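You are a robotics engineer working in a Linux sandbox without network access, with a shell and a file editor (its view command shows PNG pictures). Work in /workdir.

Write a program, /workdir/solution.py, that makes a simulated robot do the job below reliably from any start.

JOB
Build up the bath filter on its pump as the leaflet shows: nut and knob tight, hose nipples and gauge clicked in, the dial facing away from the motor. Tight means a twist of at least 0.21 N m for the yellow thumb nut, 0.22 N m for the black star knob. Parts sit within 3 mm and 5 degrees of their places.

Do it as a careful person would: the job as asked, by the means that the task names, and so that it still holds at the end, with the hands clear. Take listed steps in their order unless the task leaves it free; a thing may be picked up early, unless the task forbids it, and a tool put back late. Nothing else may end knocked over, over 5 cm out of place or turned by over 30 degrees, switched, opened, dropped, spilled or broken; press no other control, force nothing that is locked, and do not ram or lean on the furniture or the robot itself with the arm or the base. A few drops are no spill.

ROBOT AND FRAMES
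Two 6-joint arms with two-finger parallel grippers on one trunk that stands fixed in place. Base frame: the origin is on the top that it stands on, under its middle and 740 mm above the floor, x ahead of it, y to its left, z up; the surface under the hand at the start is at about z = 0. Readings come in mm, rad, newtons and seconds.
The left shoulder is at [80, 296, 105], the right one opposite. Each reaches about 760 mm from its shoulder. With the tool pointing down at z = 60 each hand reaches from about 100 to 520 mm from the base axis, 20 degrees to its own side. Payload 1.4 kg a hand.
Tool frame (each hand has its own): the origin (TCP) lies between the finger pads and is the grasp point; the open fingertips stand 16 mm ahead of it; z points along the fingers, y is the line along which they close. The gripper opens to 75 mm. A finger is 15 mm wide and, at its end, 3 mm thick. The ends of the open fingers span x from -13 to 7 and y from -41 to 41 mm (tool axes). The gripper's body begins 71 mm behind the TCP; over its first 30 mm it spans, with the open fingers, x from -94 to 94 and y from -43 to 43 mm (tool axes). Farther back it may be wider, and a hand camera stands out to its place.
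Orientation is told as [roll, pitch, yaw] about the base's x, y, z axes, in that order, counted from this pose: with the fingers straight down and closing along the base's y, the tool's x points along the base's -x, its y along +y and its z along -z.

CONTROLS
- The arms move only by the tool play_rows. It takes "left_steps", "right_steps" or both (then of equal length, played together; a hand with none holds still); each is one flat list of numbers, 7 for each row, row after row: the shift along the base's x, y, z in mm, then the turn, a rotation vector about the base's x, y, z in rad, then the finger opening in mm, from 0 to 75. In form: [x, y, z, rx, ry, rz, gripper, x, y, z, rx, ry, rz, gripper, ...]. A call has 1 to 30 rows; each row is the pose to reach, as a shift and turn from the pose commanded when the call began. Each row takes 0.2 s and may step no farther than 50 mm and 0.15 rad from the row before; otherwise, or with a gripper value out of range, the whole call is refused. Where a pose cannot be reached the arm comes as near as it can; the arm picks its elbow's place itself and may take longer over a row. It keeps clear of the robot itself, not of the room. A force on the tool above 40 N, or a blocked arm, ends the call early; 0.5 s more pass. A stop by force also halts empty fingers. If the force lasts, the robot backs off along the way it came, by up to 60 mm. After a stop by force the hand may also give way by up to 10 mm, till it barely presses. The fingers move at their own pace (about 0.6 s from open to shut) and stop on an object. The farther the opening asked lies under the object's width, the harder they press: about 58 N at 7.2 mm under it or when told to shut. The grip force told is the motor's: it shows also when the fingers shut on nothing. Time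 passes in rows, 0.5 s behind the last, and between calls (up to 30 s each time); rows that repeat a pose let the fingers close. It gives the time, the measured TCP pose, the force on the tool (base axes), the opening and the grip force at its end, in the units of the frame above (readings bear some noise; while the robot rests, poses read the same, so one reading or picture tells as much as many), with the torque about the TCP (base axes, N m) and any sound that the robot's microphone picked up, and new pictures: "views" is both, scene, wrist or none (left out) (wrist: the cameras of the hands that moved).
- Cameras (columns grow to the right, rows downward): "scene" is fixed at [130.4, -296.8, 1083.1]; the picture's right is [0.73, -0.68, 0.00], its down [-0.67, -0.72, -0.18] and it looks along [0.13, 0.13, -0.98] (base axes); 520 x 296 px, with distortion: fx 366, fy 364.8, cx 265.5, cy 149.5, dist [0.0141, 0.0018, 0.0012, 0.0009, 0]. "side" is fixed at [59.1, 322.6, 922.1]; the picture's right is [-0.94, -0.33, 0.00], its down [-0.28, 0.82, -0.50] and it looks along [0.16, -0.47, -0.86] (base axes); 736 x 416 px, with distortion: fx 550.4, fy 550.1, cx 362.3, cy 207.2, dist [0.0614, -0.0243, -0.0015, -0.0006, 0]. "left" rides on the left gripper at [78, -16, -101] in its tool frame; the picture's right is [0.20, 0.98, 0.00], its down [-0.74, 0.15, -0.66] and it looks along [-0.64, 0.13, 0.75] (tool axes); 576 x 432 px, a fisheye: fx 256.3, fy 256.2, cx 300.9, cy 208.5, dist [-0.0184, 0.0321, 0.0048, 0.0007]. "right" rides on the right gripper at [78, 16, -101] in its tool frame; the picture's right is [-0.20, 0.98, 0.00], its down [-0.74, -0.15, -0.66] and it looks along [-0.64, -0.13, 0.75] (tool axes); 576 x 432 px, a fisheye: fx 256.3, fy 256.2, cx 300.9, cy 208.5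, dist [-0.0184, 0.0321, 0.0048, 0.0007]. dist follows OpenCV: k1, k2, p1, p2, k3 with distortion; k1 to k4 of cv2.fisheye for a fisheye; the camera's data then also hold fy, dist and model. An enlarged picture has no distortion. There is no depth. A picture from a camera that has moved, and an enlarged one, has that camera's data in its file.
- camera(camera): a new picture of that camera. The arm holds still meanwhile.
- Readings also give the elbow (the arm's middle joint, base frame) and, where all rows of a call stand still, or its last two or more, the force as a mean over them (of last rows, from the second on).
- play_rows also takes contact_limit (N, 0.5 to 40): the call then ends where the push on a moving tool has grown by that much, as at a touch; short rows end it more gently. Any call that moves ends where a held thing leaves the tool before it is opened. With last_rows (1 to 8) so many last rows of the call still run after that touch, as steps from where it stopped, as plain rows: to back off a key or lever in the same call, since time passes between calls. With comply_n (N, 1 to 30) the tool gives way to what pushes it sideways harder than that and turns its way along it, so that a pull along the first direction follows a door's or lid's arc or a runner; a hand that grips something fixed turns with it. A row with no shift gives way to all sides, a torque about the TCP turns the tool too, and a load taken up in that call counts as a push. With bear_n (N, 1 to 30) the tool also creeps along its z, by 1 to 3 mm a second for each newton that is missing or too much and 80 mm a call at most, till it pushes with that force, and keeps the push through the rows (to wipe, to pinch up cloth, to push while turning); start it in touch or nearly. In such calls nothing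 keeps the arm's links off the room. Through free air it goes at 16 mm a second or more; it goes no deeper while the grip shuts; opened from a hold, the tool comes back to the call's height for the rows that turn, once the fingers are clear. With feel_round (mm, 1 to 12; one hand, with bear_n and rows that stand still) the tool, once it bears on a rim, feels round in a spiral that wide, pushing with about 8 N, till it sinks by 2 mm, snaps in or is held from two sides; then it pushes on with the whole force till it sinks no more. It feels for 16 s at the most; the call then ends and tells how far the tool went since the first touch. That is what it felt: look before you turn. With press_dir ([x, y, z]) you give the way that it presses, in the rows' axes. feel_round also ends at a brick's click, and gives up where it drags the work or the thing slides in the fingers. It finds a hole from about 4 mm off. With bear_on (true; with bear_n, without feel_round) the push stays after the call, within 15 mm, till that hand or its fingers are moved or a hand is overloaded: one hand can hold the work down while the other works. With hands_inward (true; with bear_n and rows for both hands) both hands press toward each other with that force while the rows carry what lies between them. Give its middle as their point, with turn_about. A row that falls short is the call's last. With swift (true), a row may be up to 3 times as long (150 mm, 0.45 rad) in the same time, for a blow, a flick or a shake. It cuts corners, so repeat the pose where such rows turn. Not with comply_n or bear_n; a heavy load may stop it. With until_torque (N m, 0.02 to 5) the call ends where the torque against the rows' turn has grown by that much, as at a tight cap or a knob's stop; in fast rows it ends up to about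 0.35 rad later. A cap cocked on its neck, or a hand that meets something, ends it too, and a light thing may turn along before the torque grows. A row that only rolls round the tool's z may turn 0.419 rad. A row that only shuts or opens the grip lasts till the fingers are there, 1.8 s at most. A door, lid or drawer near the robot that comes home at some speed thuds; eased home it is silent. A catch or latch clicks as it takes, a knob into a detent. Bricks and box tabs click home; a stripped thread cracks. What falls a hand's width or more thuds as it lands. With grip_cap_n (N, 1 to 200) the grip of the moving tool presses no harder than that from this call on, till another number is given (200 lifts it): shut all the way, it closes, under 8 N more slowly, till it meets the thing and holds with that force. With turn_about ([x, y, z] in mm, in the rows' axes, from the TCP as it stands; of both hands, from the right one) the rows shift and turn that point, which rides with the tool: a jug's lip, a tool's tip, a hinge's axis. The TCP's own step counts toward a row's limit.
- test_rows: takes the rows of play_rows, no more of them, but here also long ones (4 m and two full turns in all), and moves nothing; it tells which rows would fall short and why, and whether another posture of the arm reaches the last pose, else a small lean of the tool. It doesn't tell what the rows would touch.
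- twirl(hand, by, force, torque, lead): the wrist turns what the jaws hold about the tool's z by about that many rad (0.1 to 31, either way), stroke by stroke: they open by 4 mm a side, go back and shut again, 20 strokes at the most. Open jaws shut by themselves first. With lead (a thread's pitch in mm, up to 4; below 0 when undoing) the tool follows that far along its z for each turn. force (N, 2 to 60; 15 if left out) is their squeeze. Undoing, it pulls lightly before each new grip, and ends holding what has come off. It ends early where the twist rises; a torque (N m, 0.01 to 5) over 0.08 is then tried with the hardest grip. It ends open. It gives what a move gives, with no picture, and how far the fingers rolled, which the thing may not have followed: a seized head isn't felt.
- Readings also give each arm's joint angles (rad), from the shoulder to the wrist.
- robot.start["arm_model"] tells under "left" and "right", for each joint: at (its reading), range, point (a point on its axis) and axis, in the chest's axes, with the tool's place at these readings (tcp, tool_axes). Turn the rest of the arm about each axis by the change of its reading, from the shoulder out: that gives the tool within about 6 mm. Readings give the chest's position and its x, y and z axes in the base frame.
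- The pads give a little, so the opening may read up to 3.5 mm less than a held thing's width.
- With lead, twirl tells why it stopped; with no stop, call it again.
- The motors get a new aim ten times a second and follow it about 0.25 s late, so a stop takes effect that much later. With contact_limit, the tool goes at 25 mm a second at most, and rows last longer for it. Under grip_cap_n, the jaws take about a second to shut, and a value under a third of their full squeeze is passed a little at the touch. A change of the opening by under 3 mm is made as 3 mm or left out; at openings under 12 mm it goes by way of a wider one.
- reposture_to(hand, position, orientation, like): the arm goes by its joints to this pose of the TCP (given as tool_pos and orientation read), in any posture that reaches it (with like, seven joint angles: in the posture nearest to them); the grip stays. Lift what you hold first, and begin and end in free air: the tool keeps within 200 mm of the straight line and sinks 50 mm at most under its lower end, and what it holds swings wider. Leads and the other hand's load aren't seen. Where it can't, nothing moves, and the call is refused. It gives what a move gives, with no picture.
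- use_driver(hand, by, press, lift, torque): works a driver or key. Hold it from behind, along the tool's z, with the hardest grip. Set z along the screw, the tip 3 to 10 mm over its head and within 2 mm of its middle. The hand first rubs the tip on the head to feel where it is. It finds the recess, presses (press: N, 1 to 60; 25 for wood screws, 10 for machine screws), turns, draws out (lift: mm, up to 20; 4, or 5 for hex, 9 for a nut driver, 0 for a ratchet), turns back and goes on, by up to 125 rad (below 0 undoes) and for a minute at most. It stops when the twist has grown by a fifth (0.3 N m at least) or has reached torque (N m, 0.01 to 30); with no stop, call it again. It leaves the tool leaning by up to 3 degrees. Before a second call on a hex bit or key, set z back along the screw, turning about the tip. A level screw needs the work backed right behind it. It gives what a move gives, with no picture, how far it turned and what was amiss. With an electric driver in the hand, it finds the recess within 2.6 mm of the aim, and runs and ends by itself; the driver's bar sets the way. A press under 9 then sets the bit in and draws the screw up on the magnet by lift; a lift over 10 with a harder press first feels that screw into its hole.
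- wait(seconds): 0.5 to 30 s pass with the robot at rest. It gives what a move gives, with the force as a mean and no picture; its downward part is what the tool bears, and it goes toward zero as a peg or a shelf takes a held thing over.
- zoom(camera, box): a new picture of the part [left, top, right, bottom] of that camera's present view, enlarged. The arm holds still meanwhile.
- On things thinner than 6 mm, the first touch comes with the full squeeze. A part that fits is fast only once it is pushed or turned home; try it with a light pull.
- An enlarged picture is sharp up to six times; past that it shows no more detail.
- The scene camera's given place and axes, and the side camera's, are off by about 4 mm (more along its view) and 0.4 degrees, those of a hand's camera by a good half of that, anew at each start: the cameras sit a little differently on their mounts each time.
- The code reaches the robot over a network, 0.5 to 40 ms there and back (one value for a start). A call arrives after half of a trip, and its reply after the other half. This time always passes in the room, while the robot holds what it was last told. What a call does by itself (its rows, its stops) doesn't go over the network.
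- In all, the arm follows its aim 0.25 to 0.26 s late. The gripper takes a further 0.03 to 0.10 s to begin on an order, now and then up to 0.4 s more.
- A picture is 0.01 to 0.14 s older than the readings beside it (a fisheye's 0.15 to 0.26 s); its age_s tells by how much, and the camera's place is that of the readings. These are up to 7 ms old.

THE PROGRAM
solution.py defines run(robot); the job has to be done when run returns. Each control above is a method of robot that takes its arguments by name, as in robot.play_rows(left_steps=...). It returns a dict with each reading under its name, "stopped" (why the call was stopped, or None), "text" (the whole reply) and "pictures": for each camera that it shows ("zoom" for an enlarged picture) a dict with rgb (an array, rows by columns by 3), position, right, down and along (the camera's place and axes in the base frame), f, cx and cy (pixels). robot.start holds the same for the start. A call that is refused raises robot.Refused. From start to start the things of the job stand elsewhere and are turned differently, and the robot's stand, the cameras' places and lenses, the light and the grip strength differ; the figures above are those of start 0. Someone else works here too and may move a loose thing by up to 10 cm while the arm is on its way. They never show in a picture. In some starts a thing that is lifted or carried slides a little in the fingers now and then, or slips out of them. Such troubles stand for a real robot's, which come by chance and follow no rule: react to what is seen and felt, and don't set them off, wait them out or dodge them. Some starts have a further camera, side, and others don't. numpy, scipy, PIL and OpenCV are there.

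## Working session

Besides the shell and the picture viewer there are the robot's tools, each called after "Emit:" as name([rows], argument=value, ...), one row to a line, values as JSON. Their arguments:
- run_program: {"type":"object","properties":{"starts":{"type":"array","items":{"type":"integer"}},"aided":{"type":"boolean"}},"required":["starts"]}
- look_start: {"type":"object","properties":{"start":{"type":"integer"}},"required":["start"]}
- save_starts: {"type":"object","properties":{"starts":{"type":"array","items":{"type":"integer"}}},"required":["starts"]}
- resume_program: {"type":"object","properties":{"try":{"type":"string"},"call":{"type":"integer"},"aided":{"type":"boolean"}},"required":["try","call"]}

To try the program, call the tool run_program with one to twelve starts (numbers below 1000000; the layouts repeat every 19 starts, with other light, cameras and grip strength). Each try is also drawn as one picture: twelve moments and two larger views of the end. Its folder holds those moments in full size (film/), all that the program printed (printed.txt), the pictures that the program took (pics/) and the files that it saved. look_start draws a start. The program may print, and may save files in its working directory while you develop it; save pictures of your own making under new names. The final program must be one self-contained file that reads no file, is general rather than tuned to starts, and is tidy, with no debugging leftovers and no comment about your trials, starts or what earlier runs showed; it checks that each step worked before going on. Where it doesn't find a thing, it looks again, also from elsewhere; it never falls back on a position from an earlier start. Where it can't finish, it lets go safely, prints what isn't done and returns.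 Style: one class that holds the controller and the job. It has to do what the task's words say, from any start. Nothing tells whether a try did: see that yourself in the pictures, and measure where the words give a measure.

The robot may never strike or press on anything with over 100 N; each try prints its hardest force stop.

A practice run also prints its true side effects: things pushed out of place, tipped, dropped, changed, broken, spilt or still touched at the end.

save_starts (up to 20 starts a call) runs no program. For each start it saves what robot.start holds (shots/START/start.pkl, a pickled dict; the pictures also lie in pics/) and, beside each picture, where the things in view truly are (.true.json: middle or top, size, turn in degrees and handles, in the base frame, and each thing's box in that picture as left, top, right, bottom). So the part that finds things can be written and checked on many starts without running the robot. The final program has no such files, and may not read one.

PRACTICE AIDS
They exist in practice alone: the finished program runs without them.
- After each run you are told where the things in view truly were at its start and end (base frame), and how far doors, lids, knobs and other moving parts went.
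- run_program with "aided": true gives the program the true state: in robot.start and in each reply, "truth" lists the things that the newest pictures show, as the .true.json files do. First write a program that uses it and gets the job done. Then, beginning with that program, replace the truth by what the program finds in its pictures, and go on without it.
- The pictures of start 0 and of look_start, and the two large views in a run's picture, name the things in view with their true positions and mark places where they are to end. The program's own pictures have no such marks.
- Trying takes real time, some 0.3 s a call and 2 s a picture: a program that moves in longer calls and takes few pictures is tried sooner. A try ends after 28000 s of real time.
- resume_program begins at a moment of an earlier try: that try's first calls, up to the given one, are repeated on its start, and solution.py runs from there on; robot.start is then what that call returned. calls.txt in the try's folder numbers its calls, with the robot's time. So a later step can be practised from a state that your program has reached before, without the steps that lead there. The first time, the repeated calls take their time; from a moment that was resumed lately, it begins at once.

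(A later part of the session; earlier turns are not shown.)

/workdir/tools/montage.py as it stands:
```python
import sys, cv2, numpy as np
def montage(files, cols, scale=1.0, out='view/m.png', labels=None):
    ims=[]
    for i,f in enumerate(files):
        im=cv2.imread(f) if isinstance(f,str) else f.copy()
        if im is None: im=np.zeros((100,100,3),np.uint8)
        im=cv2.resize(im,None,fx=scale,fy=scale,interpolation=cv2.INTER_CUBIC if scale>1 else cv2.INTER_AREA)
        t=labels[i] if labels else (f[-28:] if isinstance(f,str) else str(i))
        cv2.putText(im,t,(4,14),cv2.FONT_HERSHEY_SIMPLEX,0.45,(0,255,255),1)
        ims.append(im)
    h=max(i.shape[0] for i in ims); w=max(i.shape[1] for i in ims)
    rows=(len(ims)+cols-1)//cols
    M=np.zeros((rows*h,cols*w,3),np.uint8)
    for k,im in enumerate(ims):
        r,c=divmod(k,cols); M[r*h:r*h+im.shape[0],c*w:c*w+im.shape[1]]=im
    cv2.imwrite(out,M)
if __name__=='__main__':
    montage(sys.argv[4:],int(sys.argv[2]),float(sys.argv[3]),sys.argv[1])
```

```bash
cd /workdir/runs; for s in 18 17 6; do echo "=== $s"; grep -v "^parts" 024_start$s/v.txt | cut -c1-150 | head -48; tail -5 024_start$s/v.txt | head -3; done
```

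```text
=== 18
pump [277.79 205.  ] 0 leaflet True
== checkpoint 26 t=12.1 first blue grid
PLAN first blue grid [310.28 507.  ] left lean 31 cost 2.5  (2.2s)
   [28] fit0 see_fingers  step [-2.43  0.08 -0.51] [-0.13 -0.14  0.02] sup 0.98 n 124 sur 1.2
   [29] fit1 see_pump  step [ 3.06 -2.72  5.06] [-0.6   0.91 -4.31] sup 0.62 n 257 sur 2.6
   [31] fit2 see_pump  step [ 2.94  0.56 -0.91] [-0.03 -0.18 -0.22] sup 0.52 n 256 sur 2.2
   [33] fit3 see_pump  step [-0.55  0.28 -0.22] [ 0.17  0.07 -0.05] sup 0.65 n 256 sur 0.9
   [35] fit4 see_loose disc step [-12.71   1.58 -10.95] [-1.49  1.08  9.24] sup 0.23 n 219 sur 3.8
!! first blue grid: the disc is not where it was
pump [281.76 209.65] -2 leaflet True
  [48] t=49 recover -> None
PLAN first blue grid [ 76.41 539.8 ] left lean 31 cost 2.5  (1.8s)
   [50] fit5 see_loose disc step [-23.28 -17.21  -5.22] [-1.31 -0.49  0.57] sup 0.25 n 220 sur 2.5
!! first blue grid: the disc is not where it was
pump [281.76 209.65] -2 leaflet True
  [63] t=71 recover -> None
PLAN first blue grid [398.22 262.68] left lean 23 cost 3.6  (0.3s)
   [65] fit6 see_loose disc step [-15.2   -6.47  -1.72] [-0.02  0.31  4.32] sup 0.08 n 223 sur 1.5
!! first blue grid: the disc is not where it was
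pump [281.76 209.65] -2 leaflet True
  [78] t=88 recover -> None
PLAN first blue grid [402.69 346.11] left lean 31 cost 2.5  (0.2s)
   [80] fit7 see_loose disc step [-12.4    0.13  -3.14] [ 0.19  0.42 -6.73] sup 0.23 n 219 sur 1.8
!! first blue grid: the disc is not where it was
pump [281.76 209.65] -2 leaflet True
  [93] t=105 recover -> None
PLAN first blue grid [323.73 510.  ] left lean 31 cost 2.5  (0.7s)
   [96] fit8 see_loose disc step [-17.99  -3.13  -4.52] [-0.47  0.65  2.76] sup 0.24 n 218 sur 2.0
!! first blue grid: the disc is not where it was
pump [281.76 209.65] -2 leaflet True
  [109] t=121 recover -> None
PLAN first blue grid [402.69 346.11] left lean 31 cost 2.5  (0.7s)
   [111] fit9 see_loose disc step [-15.8    1.01  -0.51] [-0.08  0.12  0.01] sup 0.25 n 220 sur 1.2
!! first blue grid: the disc is not where it was
!! Not done: first blue grid, white disc, second blue grid, carbon disc, third blue grid, steel plate, thumb nut, sleeve, lid, star knob, gauge, blue 
errors left [ 0.64 -0.66  1.38 -0.66 -1.28 -1.83 -0.01  0.06 -0.07] [2.25 0.   0.42] [ 0.12  0.06 -0.04] base [-0.99 -0.92 -1.56] [ 0.14 -0.79]
errors right [0. 0. 0. 0. 0. 0. 0. 0. 0.] [0. 0. 0.] [0. 0. 0.] base [ 0.    0.   -0.78] [ 0.07 -0.66]
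scene_error [-1.74 12.62] pump [281.76 209.65]
time {'zoom': (87, 87), 'play_rows': (26, 112)} cpu 73
!! left: 13 real 376 s
errors left [ 0.64 -0.66  1.38 -0.66 -1.28 -1.83 -0.01  0.06 -0.07] [2.25 0.   0.42] [ 0.12  0.06 -0.04] base [-0.99 -0.92 -1.56] [ 0.14 -0.79]
errors right [0. 0. 0. 0. 0. 0. 0. 0. 0.] [0. 0. 0.] [0. 0. 0.] base [ 0.    0.   -0.78] [ 0.07 -0.66]
scene_error [-1.74 12.62] pump [281.76 209.65]
=== 17
pump [ 287.33 -193.78] 0 leaflet True
pump [ 287.33 -193.78] 0 leaflet True
pump [ 287.33 -193.78] 0 leaflet True
pump [ 287.33 -193.78] 0 leaflet True
== checkpoint 42 t=48.9 first blue grid
PLAN first blue grid [285.27  58.98] right lean 31 cost 2.5  (1.2s)
   [44] fit0 see_fingers  step [-4.63 -2.41  3.12] [ 0.07 -0.14 -0.09] sup 0.94 n 127 sur 2.8
   [45] fit1 see_pump  step [-10.06 -12.05  -6.1 ] [-0.85  2.09  0.22] sup 1.00 n 256 sur 1.3
   [47] fit2 see_pump  step [ 0.12 -0.05 -0.33] [-0.04  0.05  0.01] sup 0.97 n 256 sur 0.4
   [49] fit3 see_pump  step [-0.23 -0.35  0.23] [ 0.01 -0.   -0.1 ] sup 1.00 n 256 sur 0.7
   [51] fit4 see_loose disc step [ 3.71 -1.93  4.62] [ 0.58 -0.11  0.29] sup 0.86 n 221 sur 1.2
   [53] fit5 see_loose disc step [ 0.75 -0.23 -0.07] [ 0.03  0.09 -2.18] sup 0.93 n 209 sur 0.5
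  [56] t=77 pick -> True
   [58] fit6 see_pump  step [0.42 0.72 0.  ] [-0.02 -0.06  0.13] sup 0.99 n 256 sur 1.2
   [59] fit7 see_load disc step [-1.34  0.1   1.45] [-0.04  0.07  0.03] sup 0.98 n 156 sur 2.8
   [59] fit8 see_load disc step [-1.61  0.03  1.85] [-0.04 -0.06  0.02] sup 0.98 n 158 sur 0.6
   [62] fit9 see_pump  step [ 0.72 -0.08 -0.24] [-0.01 -0.02 -0.03] sup 1.00 n 256 sur 0.9
   [63] fit10 see_load disc step [-1.49  0.16  1.76] [ 0.03  0.12 -0.01] sup 0.99 n 158 sur 3.3
   [63] fit11 see_load disc step [-1.72  0.11  2.1 ] [ 0.03  0.02 -0.01] sup 0.99 n 158 sur 0.7
  [63] t=83 aim -> 5.59
  [64] t=89 lower -> True
   [67] fit12 see_pump  step [ 0.39 -0.07 -0.29] [-0.02  0.01 -0.01] sup 1.00 n 256 sur 0.6
   [68] fit13 see_standing disc step [-0.15  0.32 -0.12] [-0.13 -0.09 -0.  ] sup 0.73 n 231 sur 0.6
  [68] t=92 see_standing -> -0.12
== checkpoint 68 t=92.2 white disc
PLAN white disc [ 358.67 -110.39] right lean 23 cost 3.8  (0.2s)
   [70] fit14 see_loose disc step [ -0.49 -13.05   0.03] [-0.01  0.01 -0.03] sup 0.23 n 219 sur 1.1
!! white disc: the disc is not where it was
pump [ 287.04 -196.99] 0 leaflet True
  [81] t=100 recover -> None
PLAN white disc [ 359.72 -110.85] right lean 23 cost 3.8  (0.2s)
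   [83] fit15 see_loose disc step [-0.25 -1.22 -0.18] [0.02 0.   2.29] sup 0.31 n 222 sur 0.3
!! white disc: the disc is not where it was
pump [ 287.04 -196.99] 0 leaflet True
  [94] t=116 recover -> None
PLAN white disc [ 359.72 -110.85] right lean 23 cost 3.8  (0.2s)
   [96] fit16 see_loose disc step [ -0.13 -12.12  -0.46] [-0.01  0.04  1.78] sup 0.17 n 220 sur 1.1
!! white disc: the disc is not where it was
pump [ 287.04 -196.99] 0 leaflet True
  [107] t=131 recover -> None
pump [ 287.04 -196.99] 0 leaflet True
pump [ 287.04 -196.99] 0 leaflet True
pump [ 287.04 -196.99] 0 leaflet True
   [139] fit17 see_fingers  step [-0.11  0.43  0.96] [ 0.18 -0.06 -0.02] sup 0.98 n 124 sur 0.7
   [140] fit18 see_pump  step [0.27 2.51 3.55] [-0.31 -0.07  2.37] sup 0.99 n 255 sur 1.7
   [142] fit19 see_pump  step [-2.66  0.2  -0.34] [ 0.33  0.37 -0.17] sup 1.00 n 241 sur 2.2
   [144] fit20 see_pump  step [-0.8  -1.02  0.4 ] [-0.1  -0.11 -0.07] sup 1.00 n 255 sur 1.7
pump [ 287.31 -197.64] 1 leaflet True
errors left [ 0.3   0.32 -0.14 -0.61  0.97  2.19  0.01  0.    0.01] [-0.07 -0.65 -1.09] [-0.19  0.14  0.05] base [ 0.88  1.23 -0.34] [ 0.18 -0.47]
errors right [ 0.42  0.15 -0.4  -1.53 -0.22  0.01  0.06  0.01  0.13] [ 4.33  2.28 -3.21] [-0.08  0.1   0.05] base [-0.79  0.47 -0.33] [ 0.12 -0.76]
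scene_error [-2.39 -7.43] pump [ 287.31 -197.64]
=== 6
pump [ 345.09 -188.6 ] 0 leaflet True
pump [ 345.09 -188.6 ] 0 leaflet True
pump [ 345.09 -188.6 ] 0 leaflet True
pump [ 345.09 -188.6 ] 0 leaflet True
== checkpoint 38 t=48.3 first blue grid
PLAN first blue grid [303.93  99.39] right lean 31 cost 2.5  (1.5s)
   [40] fit0 see_fingers  step [-1.74 -0.22  1.84] [-0.24 -0.13 -0.04] sup 0.95 n 124 sur 1.4
   [41] fit1 see_pump  step [-7.31  2.26  7.92] [ 0.1  -1.44 -2.56] sup 0.60 n 256 sur 1.6
   [43] fit2 see_pump  step [-3.72  4.51 -2.05] [ 0.75  0.65 -0.25] sup 0.64 n 256 sur 2.9
   [45] fit3 see_pump  step [ 0.12 -1.7   0.14] [ 0.12  0.07 -0.04] sup 0.52 n 254 sur 1.7
   [47] fit4 see_loose disc step [-13.09  -1.44  -4.4 ] [-0.59  0.12  4.32] sup 0.27 n 220 sur 1.4
!! first blue grid: the disc is not where it was
pump [ 325.96 -190.23] -2 leaflet True
  [57] t=77 recover -> None
PLAN first blue grid [381.38 151.62] right lean 31 cost 2.5  (0.3s)
   [59] fit5 see_loose disc step [-8.72  4.65 -5.61] [ 0.19  0.56 -1.66] sup 0.24 n 220 sur 1.9
!! first blue grid: the disc is not where it was
pump [ 325.96 -190.23] -2 leaflet True
  [69] t=97 recover -> None
PLAN first blue grid [ 245.6  -161.72] right lean 31 cost 2.7  (0.2s)
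   [71] fit6 see_loose disc step [-10.43  -8.68  -1.26] [ 0.08  0.07 -0.16] sup 0.37 n 220 sur 1.3
   [74] fit7 see_loose disc step [ 4.3  -2.08 -2.27] [ 0.65  0.32 -4.62] sup 0.65 n 207 sur 3.7
  [79] t=117 pick -> True
   [81] fit8 see_pump  step [ 0.03  1.68 -0.95] [0.26 0.03 0.03] sup 0.55 n 248 sur 2.2
   [82] fit9 see_load disc step [-2.01  0.74  1.33] [-1.79  0.12  1.06] sup 0.97 n 155 sur 7.1
   [82] fit10 see_load disc step [-2.58  0.62  2.17] [-1.83 -0.15  1.09] sup 0.97 n 155 sur 6.3
   [85] fit11 see_pump  step [-0.41  0.7  -1.46] [0.12 0.03 0.1 ] sup 0.54 n 257 sur 2.1
   [86] fit12 see_load disc step [-1.75  0.57  1.69] [-1.76  0.27  1.05] sup 0.97 n 156 sur 7.0
   [86] fit13 see_load disc step [-2.58  0.41  2.9 ] [-1.91 -0.13  1.14] sup 0.96 n 157 sur 6.5
   [88] fit14 see_pump  step [ 0.31 -0.48 -0.99] [0.08 0.03 0.01] sup 0.52 n 257 sur 1.5
   [89] fit15 see_load disc step [-1.93  0.42  1.56] [-1.83  0.2   1.09] sup 0.97 n 156 sur 7.2
   [89] fit16 see_load disc step [-2.6   0.28  2.54] [-1.89 -0.1   1.13] sup 0.96 n 157 sur 6.5
   [91] fit17 see_pump  step [ 0.33 -0.43 -0.83] [ 0.07  0.01 -0.03] sup 0.51 n 257 sur 1.3
   [92] fit18 see_load disc step [-1.84  0.64  1.72] [-1.76  0.28  1.05] sup 0.97 n 156 sur 7.0
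   [92] fit19 see_load disc step [-2.52  0.5   2.72] [-1.82 -0.04  1.09] sup 0.97 n 156 sur 6.3
   [94] fit20 see_pump  step [ 0.21 -0.32 -0.7 ] [ 0.06  0.03 -0.02] sup 0.52 n 257 sur 1.1
   [95] fit21 see_load disc step [-1.81  0.75  1.8 ] [-1.77  0.29  1.06] sup 0.97 n 156 sur 7.1
   [95] fit22 see_load disc step [-2.5   0.6   2.82] [-1.85 -0.03  1.11] sup 0.97 n 157 sur 6.4
   [97] fit23 see_pump  step [ 0.23 -0.23 -0.48] [ 0.06  0.02 -0.04] sup 0.53 n 257 sur 0.9
   [98] fit24 see_load disc step [-1.93  0.74  1.65] [-1.78  0.23  1.06] sup 0.97 n 156 sur 7.1
   [98] fit25 see_load disc step [-2.62  0.61  2.65] [-1.84 -0.09  1.1 ] sup 0.97 n 156 sur 6.3
!! first blue grid: the first blue grid cannot be lined up
  [104] t=141 put_down -> None
pump [ 324.72 -187.51] -1 leaflet True
  [113] t=144 recover -> None
PLAN first blue grid [ 400.79 -324.35] right lean 23 cost 2.7  (0.3s)
   [115] fit26 see_loose disc step [ 1.37 -3.7  -0.84] [ 0.5   0.   -1.13] sup 0.61 n 220 sur 1.7
   [117] fit27 see_loose disc step [ 0.38 -1.43 -0.64] [ 0.89 -0.32 -3.69] sup 0.96 n 218 sur 3.7
errors left [-0.19  0.51 -0.14 -0.9  -0.66 -0.16  0.02  0.   -0.06] [ 2.21  3.62 -0.95] [-0.12  0.22 -0.03] base [-13.     9.15  -0.64] [-0.08 -0.62]
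errors right [ 0.52 -2.34  1.02  1.77  0.89 -2.03  0.07 -0.08  0.55] [ 1.52 -0.07 -1.86] [-0.13  0.05 -0.09] base [-0.74  5.2  -1.35] [-0.4   1.31]
scene_error [-19.83   0.46] pump [ 324.2  -190.06]
```

```bash
cd /workdir/runs; for s in 0 1 3 4 6 8 9 10 13 15 17 18; do echo "=== $s"; grep "^errors\|^scene_error" 024_start$s/v.txt; done
```

```text
=== 0
errors left [-0.59  0.25  0.21 -0.52 -0.21 -0.93  0.02  0.06  0.07] [ 4.58 -2.46  0.19] [-0.05  0.08  0.09] base [-3.82  1.19  0.35] [ 0.05 -1.09]
errors right [-0.06  0.6   0.55  2.11 -0.2  -2.23  0.04  0.01  0.07] [ 2.15 -0.58 -3.04] [ 0.2   0.28 -0.06] base [3.1  0.7  0.64] [-0.13 -1.37]
scene_error [-13.99  -2.39] pump [262.19 -83.4 ]
=== 1
errors left [ 0.38 -0.07  0.16  0.8   0.67  1.31 -0.01 -0.03  0.28] [-1.43 -3.85  1.39] [ 0.14 -0.06  0.2 ] base [ 3.85  2.23 -0.99] [ 0.11 -0.09]
errors right [ 0.11  0.62 -0.44 -0.61  0.29  0.37  0.02 -0.03 -0.06] [1.97 2.54 0.78] [0.16 0.27 0.01] base [-3.84  2.19 -0.47] [-0.21 -0.53]
scene_error [-5.35 -6.06] pump [334.52 153.09]
=== 3
errors left [ 0.07  1.05 -0.19  0.1  -2.36 -3.74  0.01  0.04  0.16] [ 0.2  -0.43  1.4 ] [-0.04  0.23 -0.17] base [ 1.84 -2.77  0.5 ] [-0.19 -1.06]
errors right [-1.69  0.94  1.94  0.74 -1.43  1.31  0.03  0.1  -0.14] [ 2.58 -0.5   3.11] [-0.03 -0.19 -0.07] base [2.13 8.29 0.54] [ 0.56 -1.63]
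scene_error [4.47 1.62] pump [284.02 199.39]
=== 4
errors left [-0.12  0.24  0.22 -0.02 -1.4  -2.83  0.02  0.01 -0.  ] [ 1.83  1.24 -1.09] [-0.13  0.02 -0.11] base [-9.32  0.33 -1.59] [ 0.14 -1.04]
errors right [-0.14 -0.05  0.26  1.52 -0.81  2.44  0.07 -0.1   0.5 ] [ 0.55  0.37 -0.71] [0.1  0.12 0.12] base [-1.9   0.27 -2.84] [-0.   -0.72]
scene_error [-4.99 -6.25] pump [ 223.42 -198.69]
=== 6
errors left [-0.19  0.51 -0.14 -0.9  -0.66 -0.16  0.02  0.   -0.06] [ 2.21  3.62 -0.95] [-0.12  0.22 -0.03] base [-13.     9.15  -0.64] [-0.08 -0.62]
errors right [ 0.52 -2.34  1.02  1.77  0.89 -2.03  0.07 -0.08  0.55] [ 1.52 -0.07 -1.86] [-0.13  0.05 -0.09] base [-0.74  5.2  -1.35] [-0.4   1.31]
scene_error [-19.83   0.46] pump [ 324.2  -190.06]
=== 8
errors left [ 0.53  0.46 -0.08 -0.27  1.6   0.98  0.03  0.    0.33] [0.19 0.3  0.96] [ 0.13 -0.02  0.18] base [ 0.28  2.43 -1.85] [ 0.12 -0.93]
errors right [-0.58  1.02 -1.11  0.06 -0.85  2.61  0.04  0.01 -0.09] [-1.29  1.06  0.49] [-0.15  0.25 -0.07] base [-5.37 -2.6  -0.19] [-0.11 -0.64]
scene_error [-7.87 -5.74] pump [332.91 150.54]
=== 9
errors left [-0.4   0.29 -0.93 -2.21 -0.52 -2.02  0.03 -0.02  0.11] [ 1.    1.16 -1.02] [ 0.19 -0.02 -0.07] base [-16.29   5.06  -0.42] [ 0.29 -0.27]
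errors right [-0.03  0.08 -0.13  2.15  0.84 -0.12  0.03  0.07  0.31] [-1.47 -2.98  0.63] [ 0.12  0.18 -0.17] base [ 5.02  1.28 -2.06] [-0.15 -0.75]
scene_error [-8.07 -4.27] pump [ 326.41 -199.93]
=== 10
errors left [ 0.09 -0.16  0.38 -0.12 -0.32 -2.12  0.05  0.03  0.02] [ 0.42 -1.2  -2.18] [0.14 0.15 0.01] base [4.69 2.13 0.53] [-0.14 -0.64]
errors right [0. 0. 0. 0. 0. 0. 0. 0. 0.] [0. 0. 0.] [0. 0. 0.] base [0.   0.   0.26] [-0.07 -0.54]
scene_error [-13.49  -1.06] pump [335.84 152.77]
=== 13
errors left [ 0.68  0.36  0.15  0.82  2.84 -1.45  0.04 -0.01  0.31] [-3.01  0.01  2.43] [ 0.01  0.24 -0.27] base [ 2.58  2.2  -1.8 ] [ 0.05 -0.94]
errors right [-0.59 -0.4   0.96 -0.65 -1.65  0.72  0.07 -0.04  0.03] [ 0.56  1.8  -3.03] [-0.1   0.49  0.1 ] base [-5.08 -4.16  0.64] [-0.28 -0.8 ]
scene_error [-6.09 -1.18] pump [329.33 148.41]
=== 15
errors left [-0.58  0.33 -0.3  -2.53 -1.68  0.64  0.03 -0.01  0.29] [ 0.69  0.1  -1.49] [ 0.23 -0.05 -0.01] base [-0.76  0.98 -1.57] [-0.25 -0.82]
errors right [-0.07  1.31 -0.9   1.74  0.25 -1.61  0.04 -0.07  0.32] [ 3.18  1.48 -1.97] [ 0.05  0.12 -0.1 ] base [15.64  0.85 -0.19] [-0.56 -1.14]
scene_error [2.98 1.08] pump [341.85 152.75]
=== 17
errors left [ 0.3   0.32 -0.14 -0.61  0.97  2.19  0.01  0.    0.01] [-0.07 -0.65 -1.09] [-0.19  0.14  0.05] base [ 0.88  1.23 -0.34] [ 0.18 -0.47]
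errors right [ 0.42  0.15 -0.4  -1.53 -0.22  0.01  0.06  0.01  0.13] [ 4.33  2.28 -3.21] [-0.08  0.1   0.05] base [-0.79  0.47 -0.33] [ 0.12 -0.76]
scene_error [-2.39 -7.43] pump [ 287.31 -197.64]
=== 18
errors left [ 0.64 -0.66  1.38 -0.66 -1.28 -1.83 -0.01  0.06 -0.07] [2.25 0.   0.42] [ 0.12  0.06 -0.04] base [-0.99 -0.92 -1.56] [ 0.14 -0.79]
errors right [0. 0. 0. 0. 0. 0. 0. 0. 0.] [0. 0. 0.] [0. 0. 0.] base [ 0.    0.   -0.78] [ 0.07 -0.66]
scene_error [-1.74 12.62] pump [281.76 209.65]
```

```bash
cd /workdir/runs; python3 ../tools/montage.py ../view/m.png 4 0.8 024_start18/f001.jpg 024_start18/f003.jpg 024_start6/f001.jpg 024_start6/f003.jpg 024_start17/f014.jpg 024_start17/f015.jpg 024_start17/f016.jpg 024_start18/f004.jpg; for s in 3 10 1 4 0; do echo "=== $s"; grep -v "^parts\|^pump" 024_start$s/v.txt | cut -c1-150 | grep -B4 "^!!" | head -44; done
```

```text
=== 3
== checkpoint 179 t=247.0 thumb nut
PLAN thumb nut [365.49 267.55] left lean 23 cost 6.2  (0.4s)
   [181] fit69 see_loose nut step [-0.75  1.38 -0.12] [-0.    0.01 -2.18] sup 0.35 n 182 sur 0.3
   [183] fit70 see_loose nut step [-4.17 -3.77 -0.23] [ 0.   -0.01 -0.13] sup 0.23 n 178 sur 2.2
!! thumb nut: the nut is not where it was
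  [194] t=256 recover -> None
PLAN thumb nut [367.06 268.77] left lean 23 cost 5.7  (0.8s)
   [196] fit71 see_loose nut step [-2.46  0.24 -0.14] [-0.    0.01 -1.83] sup 0.35 n 189 sur 0.3
   [199] fit72 see_loose nut step [9.9  6.49 1.42] [-0.01 -0.02  0.68] sup 0.12 n 159 sur 5.0
!! thumb nut: the nut is not where it was
  [210] t=274 recover -> None
PLAN thumb nut [365.58 267.29] left lean 23 cost 6.2  (1.6s)
   [212] fit73 see_loose nut step [-0.93  1.57 -0.18] [ 0.    0.01 -2.84] sup 0.38 n 190 sur 0.4
   [214] fit74 see_loose nut step [8.09 8.36 1.39] [-0.   -0.02  0.81] sup 0.15 n 162 sur 4.9
!! thumb nut: the nut is not where it was
--
   [278] fit78 see_pump  step [-1.82 11.51 21.79] [ 2.13 -1.87  2.5 ] sup 0.63 n 249 sur 2.1
   [280] fit79 see_pump  step [ 3.46 -1.02 -2.03] [ 0.08 -0.22  0.19] sup 0.22 n 149 sur 3.0
   [282] fit80 see_pump  step [1.34 0.   0.9 ] [0.2  0.12 0.  ] sup 0.68 n 202 sur 1.9
   [284] fit81 see_pump  step [ 6.87 -2.69 -6.51] [-1.24 -0.98  0.17] sup 0.69 n 152 sur 5.4
!! thumb nut: the thumb nut is not to be seen
  [302] t=414 recover -> None
!! thumb nut: the thumb nut is not to be seen
  [366] t=524 recover -> None
!! thumb nut: the thumb nut is not to be seen
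!! Not done: thumb nut, sleeve, lid, star knob, gauge, blue nipple, red nipple (the thumb nut is not to be seen)
errors left [ 0.07  1.05 -0.19  0.1  -2.36 -3.74  0.01  0.04  0.16] [ 0.2  -0.43  1.4 ] [-0.04  0.23 -0.17] base [ 1.84 -2.77  0.5 ] [-0.19 -1.06]
errors right [-1.69  0.94  1.94  0.74 -1.43  1.31  0.03  0.1  -0.14] [ 2.58 -0.5   3.11] [-0.03 -0.19 -0.07] base [2.13 8.29 0.54] [ 0.56 -1.63]
scene_error [4.47 1.62] pump [284.02 199.39]
time {'zoom': (236, 266), 'play_rows': (160, 522), 'camera': (24, 39)} cpu 235
!! left: 7 real 1224 s
=== 10
   [53] fit15 see_loose disc step [ 0.23 -0.61 -0.03] [-0.01  0.06  3.2 ] sup 0.85 n 226 sur 0.5
   [54] TEXT left hand out of reach, approached as far as the arm can: row 1 (row 1: the arm would meet the robot's body; short by 12.0 mm and 0.0 rad
   [55] TEXT left hand out of reach, approached as far as the arm can: row 1 (row 1: the arm would meet the robot's body; short by 12.0 mm and 0.0 rad
   [56] TEXT left hand out of reach, approached as far as the arm can: row 1 (row 1: the arm would meet the robot's body; short by 12.0 mm and 0.0 rad
!! white disc: the disc is not held
--
   [75] fit17 see_loose disc step [-0.16  0.57 -0.16] [-0.02  0.13  4.64] sup 0.87 n 221 sur 0.9
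   [76] TEXT left hand out of reach, approached as far as the arm can: row 1 (row 1: the arm would meet the robot's body; short by 14.0 mm and 0.0 rad
   [77] TEXT left hand out of reach, approached as far as the arm can: row 1 (row 1: the arm would meet the robot's body; short by 14.0 mm and 0.0 rad
   [78] TEXT left hand out of reach, approached as far as the arm can: row 1 (row 1: the arm would meet the robot's body; short by 13.0 mm and 0.0 rad
!! white disc: the disc is not held
--
   [97] fit19 see_loose disc step [-0.03 -0.18 -0.02] [ 0.01 -0.02  2.88] sup 0.86 n 226 sur 0.4
   [98] TEXT left hand out of reach, approached as far as the arm can: row 1 (row 1: the arm would meet the robot's body; short by 13.0 mm and 0.0 rad
   [99] TEXT left hand out of reach, approached as far as the arm can: row 1 (row 1: the arm would meet the robot's body; short by 12.0 mm and 0.0 rad
   [100] TEXT left hand out of reach, approached as far as the arm can: row 1 (row 1: the arm would meet the robot's body; short by 12.0 mm and 0.0 ra
!! white disc: the disc is not held
--
   [119] fit21 see_loose disc step [ 0.24 -0.17  0.06] [ 0.03 -0.02  2.25] sup 0.87 n 227 sur 0.4
   [120] TEXT left hand out of reach, approached as far as the arm can: row 1 (row 1: the arm would meet the robot's body; short by 13.0 mm and 0.0 ra
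   [121] TEXT left hand out of reach, approached as far as the arm can: row 1 (row 1: the arm would meet the robot's body; short by 13.0 mm and 0.0 ra
   [122] TEXT left hand out of reach, approached as far as the arm can: row 1 (row 1: the arm would meet the robot's body; short by 13.0 mm and 0.0 ra
!! white disc: the disc is not held
--
   [141] fit23 see_loose disc step [ 0.17 -0.21 -0.01] [ 0.01 -0.02  2.29] sup 0.85 n 225 sur 0.3
   [142] TEXT left hand out of reach, approached as far as the arm can: row 1 (row 1: the arm would meet the robot's body; short by 13.0 mm and 0.0 ra
   [143] TEXT left hand out of reach, approached as far as the arm can: row 1 (row 1: the arm would meet the robot's body; short by 13.0 mm and 0.0 ra
   [144] TEXT left hand out of reach, approached as far as the arm can: row 1 (row 1: the arm would meet the robot's body; short by 13.0 mm and 0.0 ra
!! white disc: the disc is not held
--
   [163] fit25 see_loose disc step [0.5  0.01 0.03] [ 0.01 -0.01  2.24] sup 0.86 n 226 sur 0.4
   [164] TEXT left hand out of reach, approached as far as the arm can: row 1 (row 1: the arm would meet the robot's body; short by 12.0 mm and 0.0 ra
   [165] TEXT left hand out of reach, approached as far as the arm can: row 1 (row 1: the arm would meet the robot's body; short by 13.0 mm and 0.0 ra
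   [166] TEXT left hand out of reach, approached as far as the arm can: row 1 (row 1: the arm would meet the robot's body; short by 12.0 mm and 0.0 ra
!! white disc: the disc is not held
!! Not done: white disc, second blue grid, carbon disc, third blue grid, steel plate, thumb nut, sleeve, lid, star knob, gauge, blue nipple, red nippl
!! The left arm is not put away: the disc is not held
errors left [ 0.09 -0.16  0.38 -0.12 -0.32 -2.12  0.05  0.03  0.02] [ 0.42 -1.2  -2.18] [0.14 0.15 0.01] base [4.69 2.13 0.53] [-0.14 -0.64]
errors right [0. 0. 0. 0. 0. 0. 0. 0. 0.] [0. 0. 0.] [0. 0. 0.] base [0.   0.   0.26] [-0.07 -0.54]
scene_error [-13.49  -1.06] pump [335.84 152.77]
time {'zoom': (87, 100), 'play_rows': (81, 222)} cpu 77
!! left: 12 real 502 s
=== 1
   [50] fit2 see_pump  step [-1.06  1.58 -0.88] [ 0.33  0.14 -0.17] sup 0.98 n 247 sur 1.1
   [52] fit3 see_pump  step [-0.54 -1.57  0.39] [-0.05 -0.   -0.13] sup 0.97 n 256 sur 1.6
   [54] fit4 see_loose disc step [ 3.83 -3.5  -1.37] [-1.53 -0.57  1.88] sup 0.48 n 218 sur 2.2
   [57] fit5 see_loose disc step [-2.72 -1.47  2.57] [ 1.5   0.58 -4.7 ] sup 0.93 n 213 sur 6.4
!! first blue grid: the disc is not where it was
--
   [129] fit42 see_load disc step [-0.07  0.42  0.99] [-0.04  0.28  0.01] sup 0.99 n 172 sur 1.8
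   [129] fit43 see_load disc step [-0.16  0.44  1.12] [-0.03  0.23  0.01] sup 0.99 n 172 sur 1.1
  [129] t=180 aim -> 5.93
  [130] t=185 lower -> False
!! first blue grid: the first blue grid does not go onto its place
--
  [191] t=266 see_standing -> 0.04
== checkpoint 191 t=266.1 second blue grid
PLAN second blue grid [406.69 295.52] left lean 31 cost 3.4  (0.8s)
   [203] fit65 see_loose disc step [ 3.37 -0.49  0.42] [ 0.02 -0.02 -0.19] sup 0.33 n 220 sur 0.7
!! second blue grid: the disc is not where it was
  [215] t=284 recover -> None
PLAN second blue grid [406.69 295.52] left lean 31 cost 3.4  (0.4s)
   [239] fit66 see_loose disc step [ 3.75 -1.38  0.24] [-0.01  0.    0.42] sup 0.35 n 220 sur 0.5
!! second blue grid: the disc is not where it was
--
   [390] fit141 see_load disc step [ 0.1   0.21 -0.55] [-0.32  2.59  0.14] sup 0.95 n 165 sur 3.3
   [390] fit142 see_load disc step [ 0.21  0.19 -0.71] [-0.32  2.7   0.15] sup 0.95 n 166 sur 1.1
  [390] t=501 aim -> 5.24
  [391] t=506 lower -> False
!! carbon disc: the carbon disc does not go onto its place
  [398] t=518 put_down -> None
  [408] t=520 recover -> None
PLAN carbon disc [402.22 299.99] left lean 23 cost 4.0  (0.3s)
   [432] fit143 see_loose disc step [ -3.21 -11.65  -0.21] [ 0.01  0.01 -0.7 ] sup 0.09 n 222 sur 1.0
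!! carbon disc: the disc is not where it was
--
   [504] fit180 see_load disc step [ 0.21  0.53 -1.14] [-0.18  1.4   0.07] sup 0.95 n 160 sur 2.6
   [504] fit181 see_load disc step [ 0.37  0.5  -1.36] [-0.18  1.52  0.07] sup 0.95 n 159 sur 1.4
  [504] t=637 aim -> 6.11
  [505] t=641 lower -> False
!! carbon disc: the carbon disc does not go onto its place
--
   [575] fit182 see_fingers  step [-2.46 -2.29 -1.12] [-0.15 -0.29 -0.  ] sup 0.96 n 124 sur 1.8
   [576] fit183 see_pump  step [-0.91 -7.1   0.85] [0.05 0.76 0.79] sup 0.79 n 195 sur 1.6
   [578] fit184 see_pump  step [1.71 0.01 1.16] [ 0.2  -0.09 -0.25] sup 0.85 n 246 sur 1.9
   [580] fit185 see_pump  step [ 0.57 -0.55 -0.22] [ 0.07  0.04 -0.01] sup 0.80 n 198 sur 1.0
!! carbon disc: the carbon disc is not to be seen
=== 4
  [80] t=107 see_standing -> -0.02
== checkpoint 80 t=107.1 second blue grid
PLAN second blue grid [ 294.72 -116.96] right lean 23 cost 6.5  (0.8s)
   [82] fit27 see_loose disc step [ -5.54 -15.48  -0.12] [ 0.02 -0.03  2.84] sup 0.35 n 221 sur 1.4
!! second blue grid: the disc is not where it was
--
   [215] fit93 see_load disc step [ 0.76 -0.12 -2.29] [ 0.15 -1.76 -0.07] sup 0.40 n 133 sur 0.8
  [215] t=261 aim -> 6.11
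   [216] STOP stopped in row 4 (right hand): the force on the tool changed by as much as was asked; the commanded pose now lies on the row's line, as 
  [216] t=263 lower -> False
!! carbon disc: the carbon disc does not go onto its place
--
== checkpoint 255 t=312.0 third blue grid
PLAN third blue grid [ 293.71 -120.49] right lean 15 cost 7.0  (0.3s)
   [257] fit105 see_loose disc step [0.99 1.28 0.03] [-0.01  0.01  0.  ] sup 0.41 n 229 sur 0.2
   [260] fit106 see_loose disc step [-0.76  0.9   0.05] [-0.01  0.02 -0.03] sup 0.33 n 221 sur 0.5
!! third blue grid: the disc is not where it was
  [273] t=323 recover -> None
PLAN third blue grid [ 293.06 -120.37] right lean 15 cost 7.0  (0.5s)
   [275] fit107 see_loose disc step [-14.29 -13.93  -0.14] [ 0.    0.01 -0.05] sup 0.16 n 229 sur 1.7
!! third blue grid: the disc is not where it was
--
   [327] fit109 see_pump  step [ 4.82 -3.56  4.31] [-0.35  0.2  -3.15] sup 0.99 n 249 sur 3.0
   [329] fit110 see_pump  step [-0.71 -0.7   1.49] [-0.29  0.13 -0.23] sup 0.98 n 232 sur 1.6
   [331] fit111 see_pump  step [-0.51 -0.67  0.56] [-0.05 -0.08 -0.09] sup 1.00 n 244 sur 1.3
   [336] TEXT left hand out of reach, approached as far as the arm can: row 7 (row 7: the arm would meet the robot's body; short by 26.0 mm and 0.087 
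!! third blue grid: the left arm was held up: it fell short
   [337] TEXT left hand out of reach, approached as far as the arm can: row 1 (row 1: the arm would meet the robot's body; short by 33.0 mm and 0.122 
!! third blue grid: the left arm was held up: it fell short
  [349] t=412 recover -> None
   [392] TEXT left hand out of reach, approached as far as the arm can: row 7 (row 7: the arm would meet the robot's body; short by 27.0 mm and 0.087 
!! third blue grid: the left arm was held up: it fell short
  [404] t=483 recover -> None
   [445] TEXT left hand out of reach, approached as far as the arm can: row 7 (row 7: the arm would meet the robot's body; short by 30.0 mm and 0.105 
!! third blue grid: the left arm was held up: it fell short
!! Not done: third blue grid, steel plate, thumb nut, sleeve, lid, star knob, gauge, blue nipple, red nipple (the left arm was held up: it fell short)
   [446] TEXT left hand out of reach, approached as far as the arm can: row 1 (row 1: the arm would meet the robot's body; short by 30.0 mm and 0.122 
!! The left arm is not put away: the left arm was held up: it fell short
errors left [-0.12  0.24  0.22 -0.02 -1.4  -2.83  0.02  0.01 -0.  ] [ 1.83  1.24 -1.09] [-0.13  0.02 -0.11] base [-9.32  0.33 -1.59] [ 0.14 -1.04]
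errors right [-0.14 -0.05  0.26  1.52 -0.81  2.44  0.07 -0.1   0.5 ] [ 0.55  0.37 -0.71] [0.1  0.12 0.12] base [-1.9   0.27 -2.84] [-0.   -0.72]
scene_error [-4.99 -6.25] pump [ 223.42 -198.69]
time {'zoom': (271, 302), 'play_rows': (169, 496), 'camera': (6, 10)} cpu 195
!! left: 9 real 1141 s
=== 0
  [115] t=162 see_standing -> -0.97
== checkpoint 115 t=161.5 carbon disc
PLAN carbon disc [ 96.52 -34.83] right lean -15 cost 13.6 via [  70. -120.] (6.3s)
   [121] fit40 see_loose disc step [-0.31 14.06 -0.09] [ 0.04 -0.   -0.03] sup 0.06 n 207 sur 1.2
!! carbon disc: the disc is not where it was
  [132] t=184 recover -> None
!! carbon disc: the carbon disc is not to be seen
  [188] t=271 recover -> None
!! carbon disc: the carbon disc is not to be seen
  [247] t=365 recover -> None
!! carbon disc: the carbon disc is not to be seen
  [302] t=455 recover -> None
!! carbon disc: the carbon disc is not to be seen
  [358] t=551 recover -> None
!! carbon disc: the carbon disc is not to be seen
!! Not done: carbon disc, third blue grid, steel plate, thumb nut, sleeve, lid, star knob, gauge, blue nipple, red nipple (the carbon disc is not to b
errors left [-0.59  0.25  0.21 -0.52 -0.21 -0.93  0.02  0.06  0.07] [ 4.58 -2.46  0.19] [-0.05  0.08  0.09] base [-3.82  1.19  0.35] [ 0.05 -1.09]
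errors right [-0.06  0.6   0.55  2.11 -0.2  -2.23  0.04  0.01  0.07] [ 2.15 -0.58 -3.04] [ 0.2   0.28 -0.06] base [3.1  0.7  0.64] [-0.13 -1.37]
scene_error [-13.99  -2.39] pump [262.19 -83.4 ]
time {'zoom': (249, 246), 'play_rows': (126, 476), 'camera': (30, 47)} cpu 278
!! left: 10 real 1233 s
```

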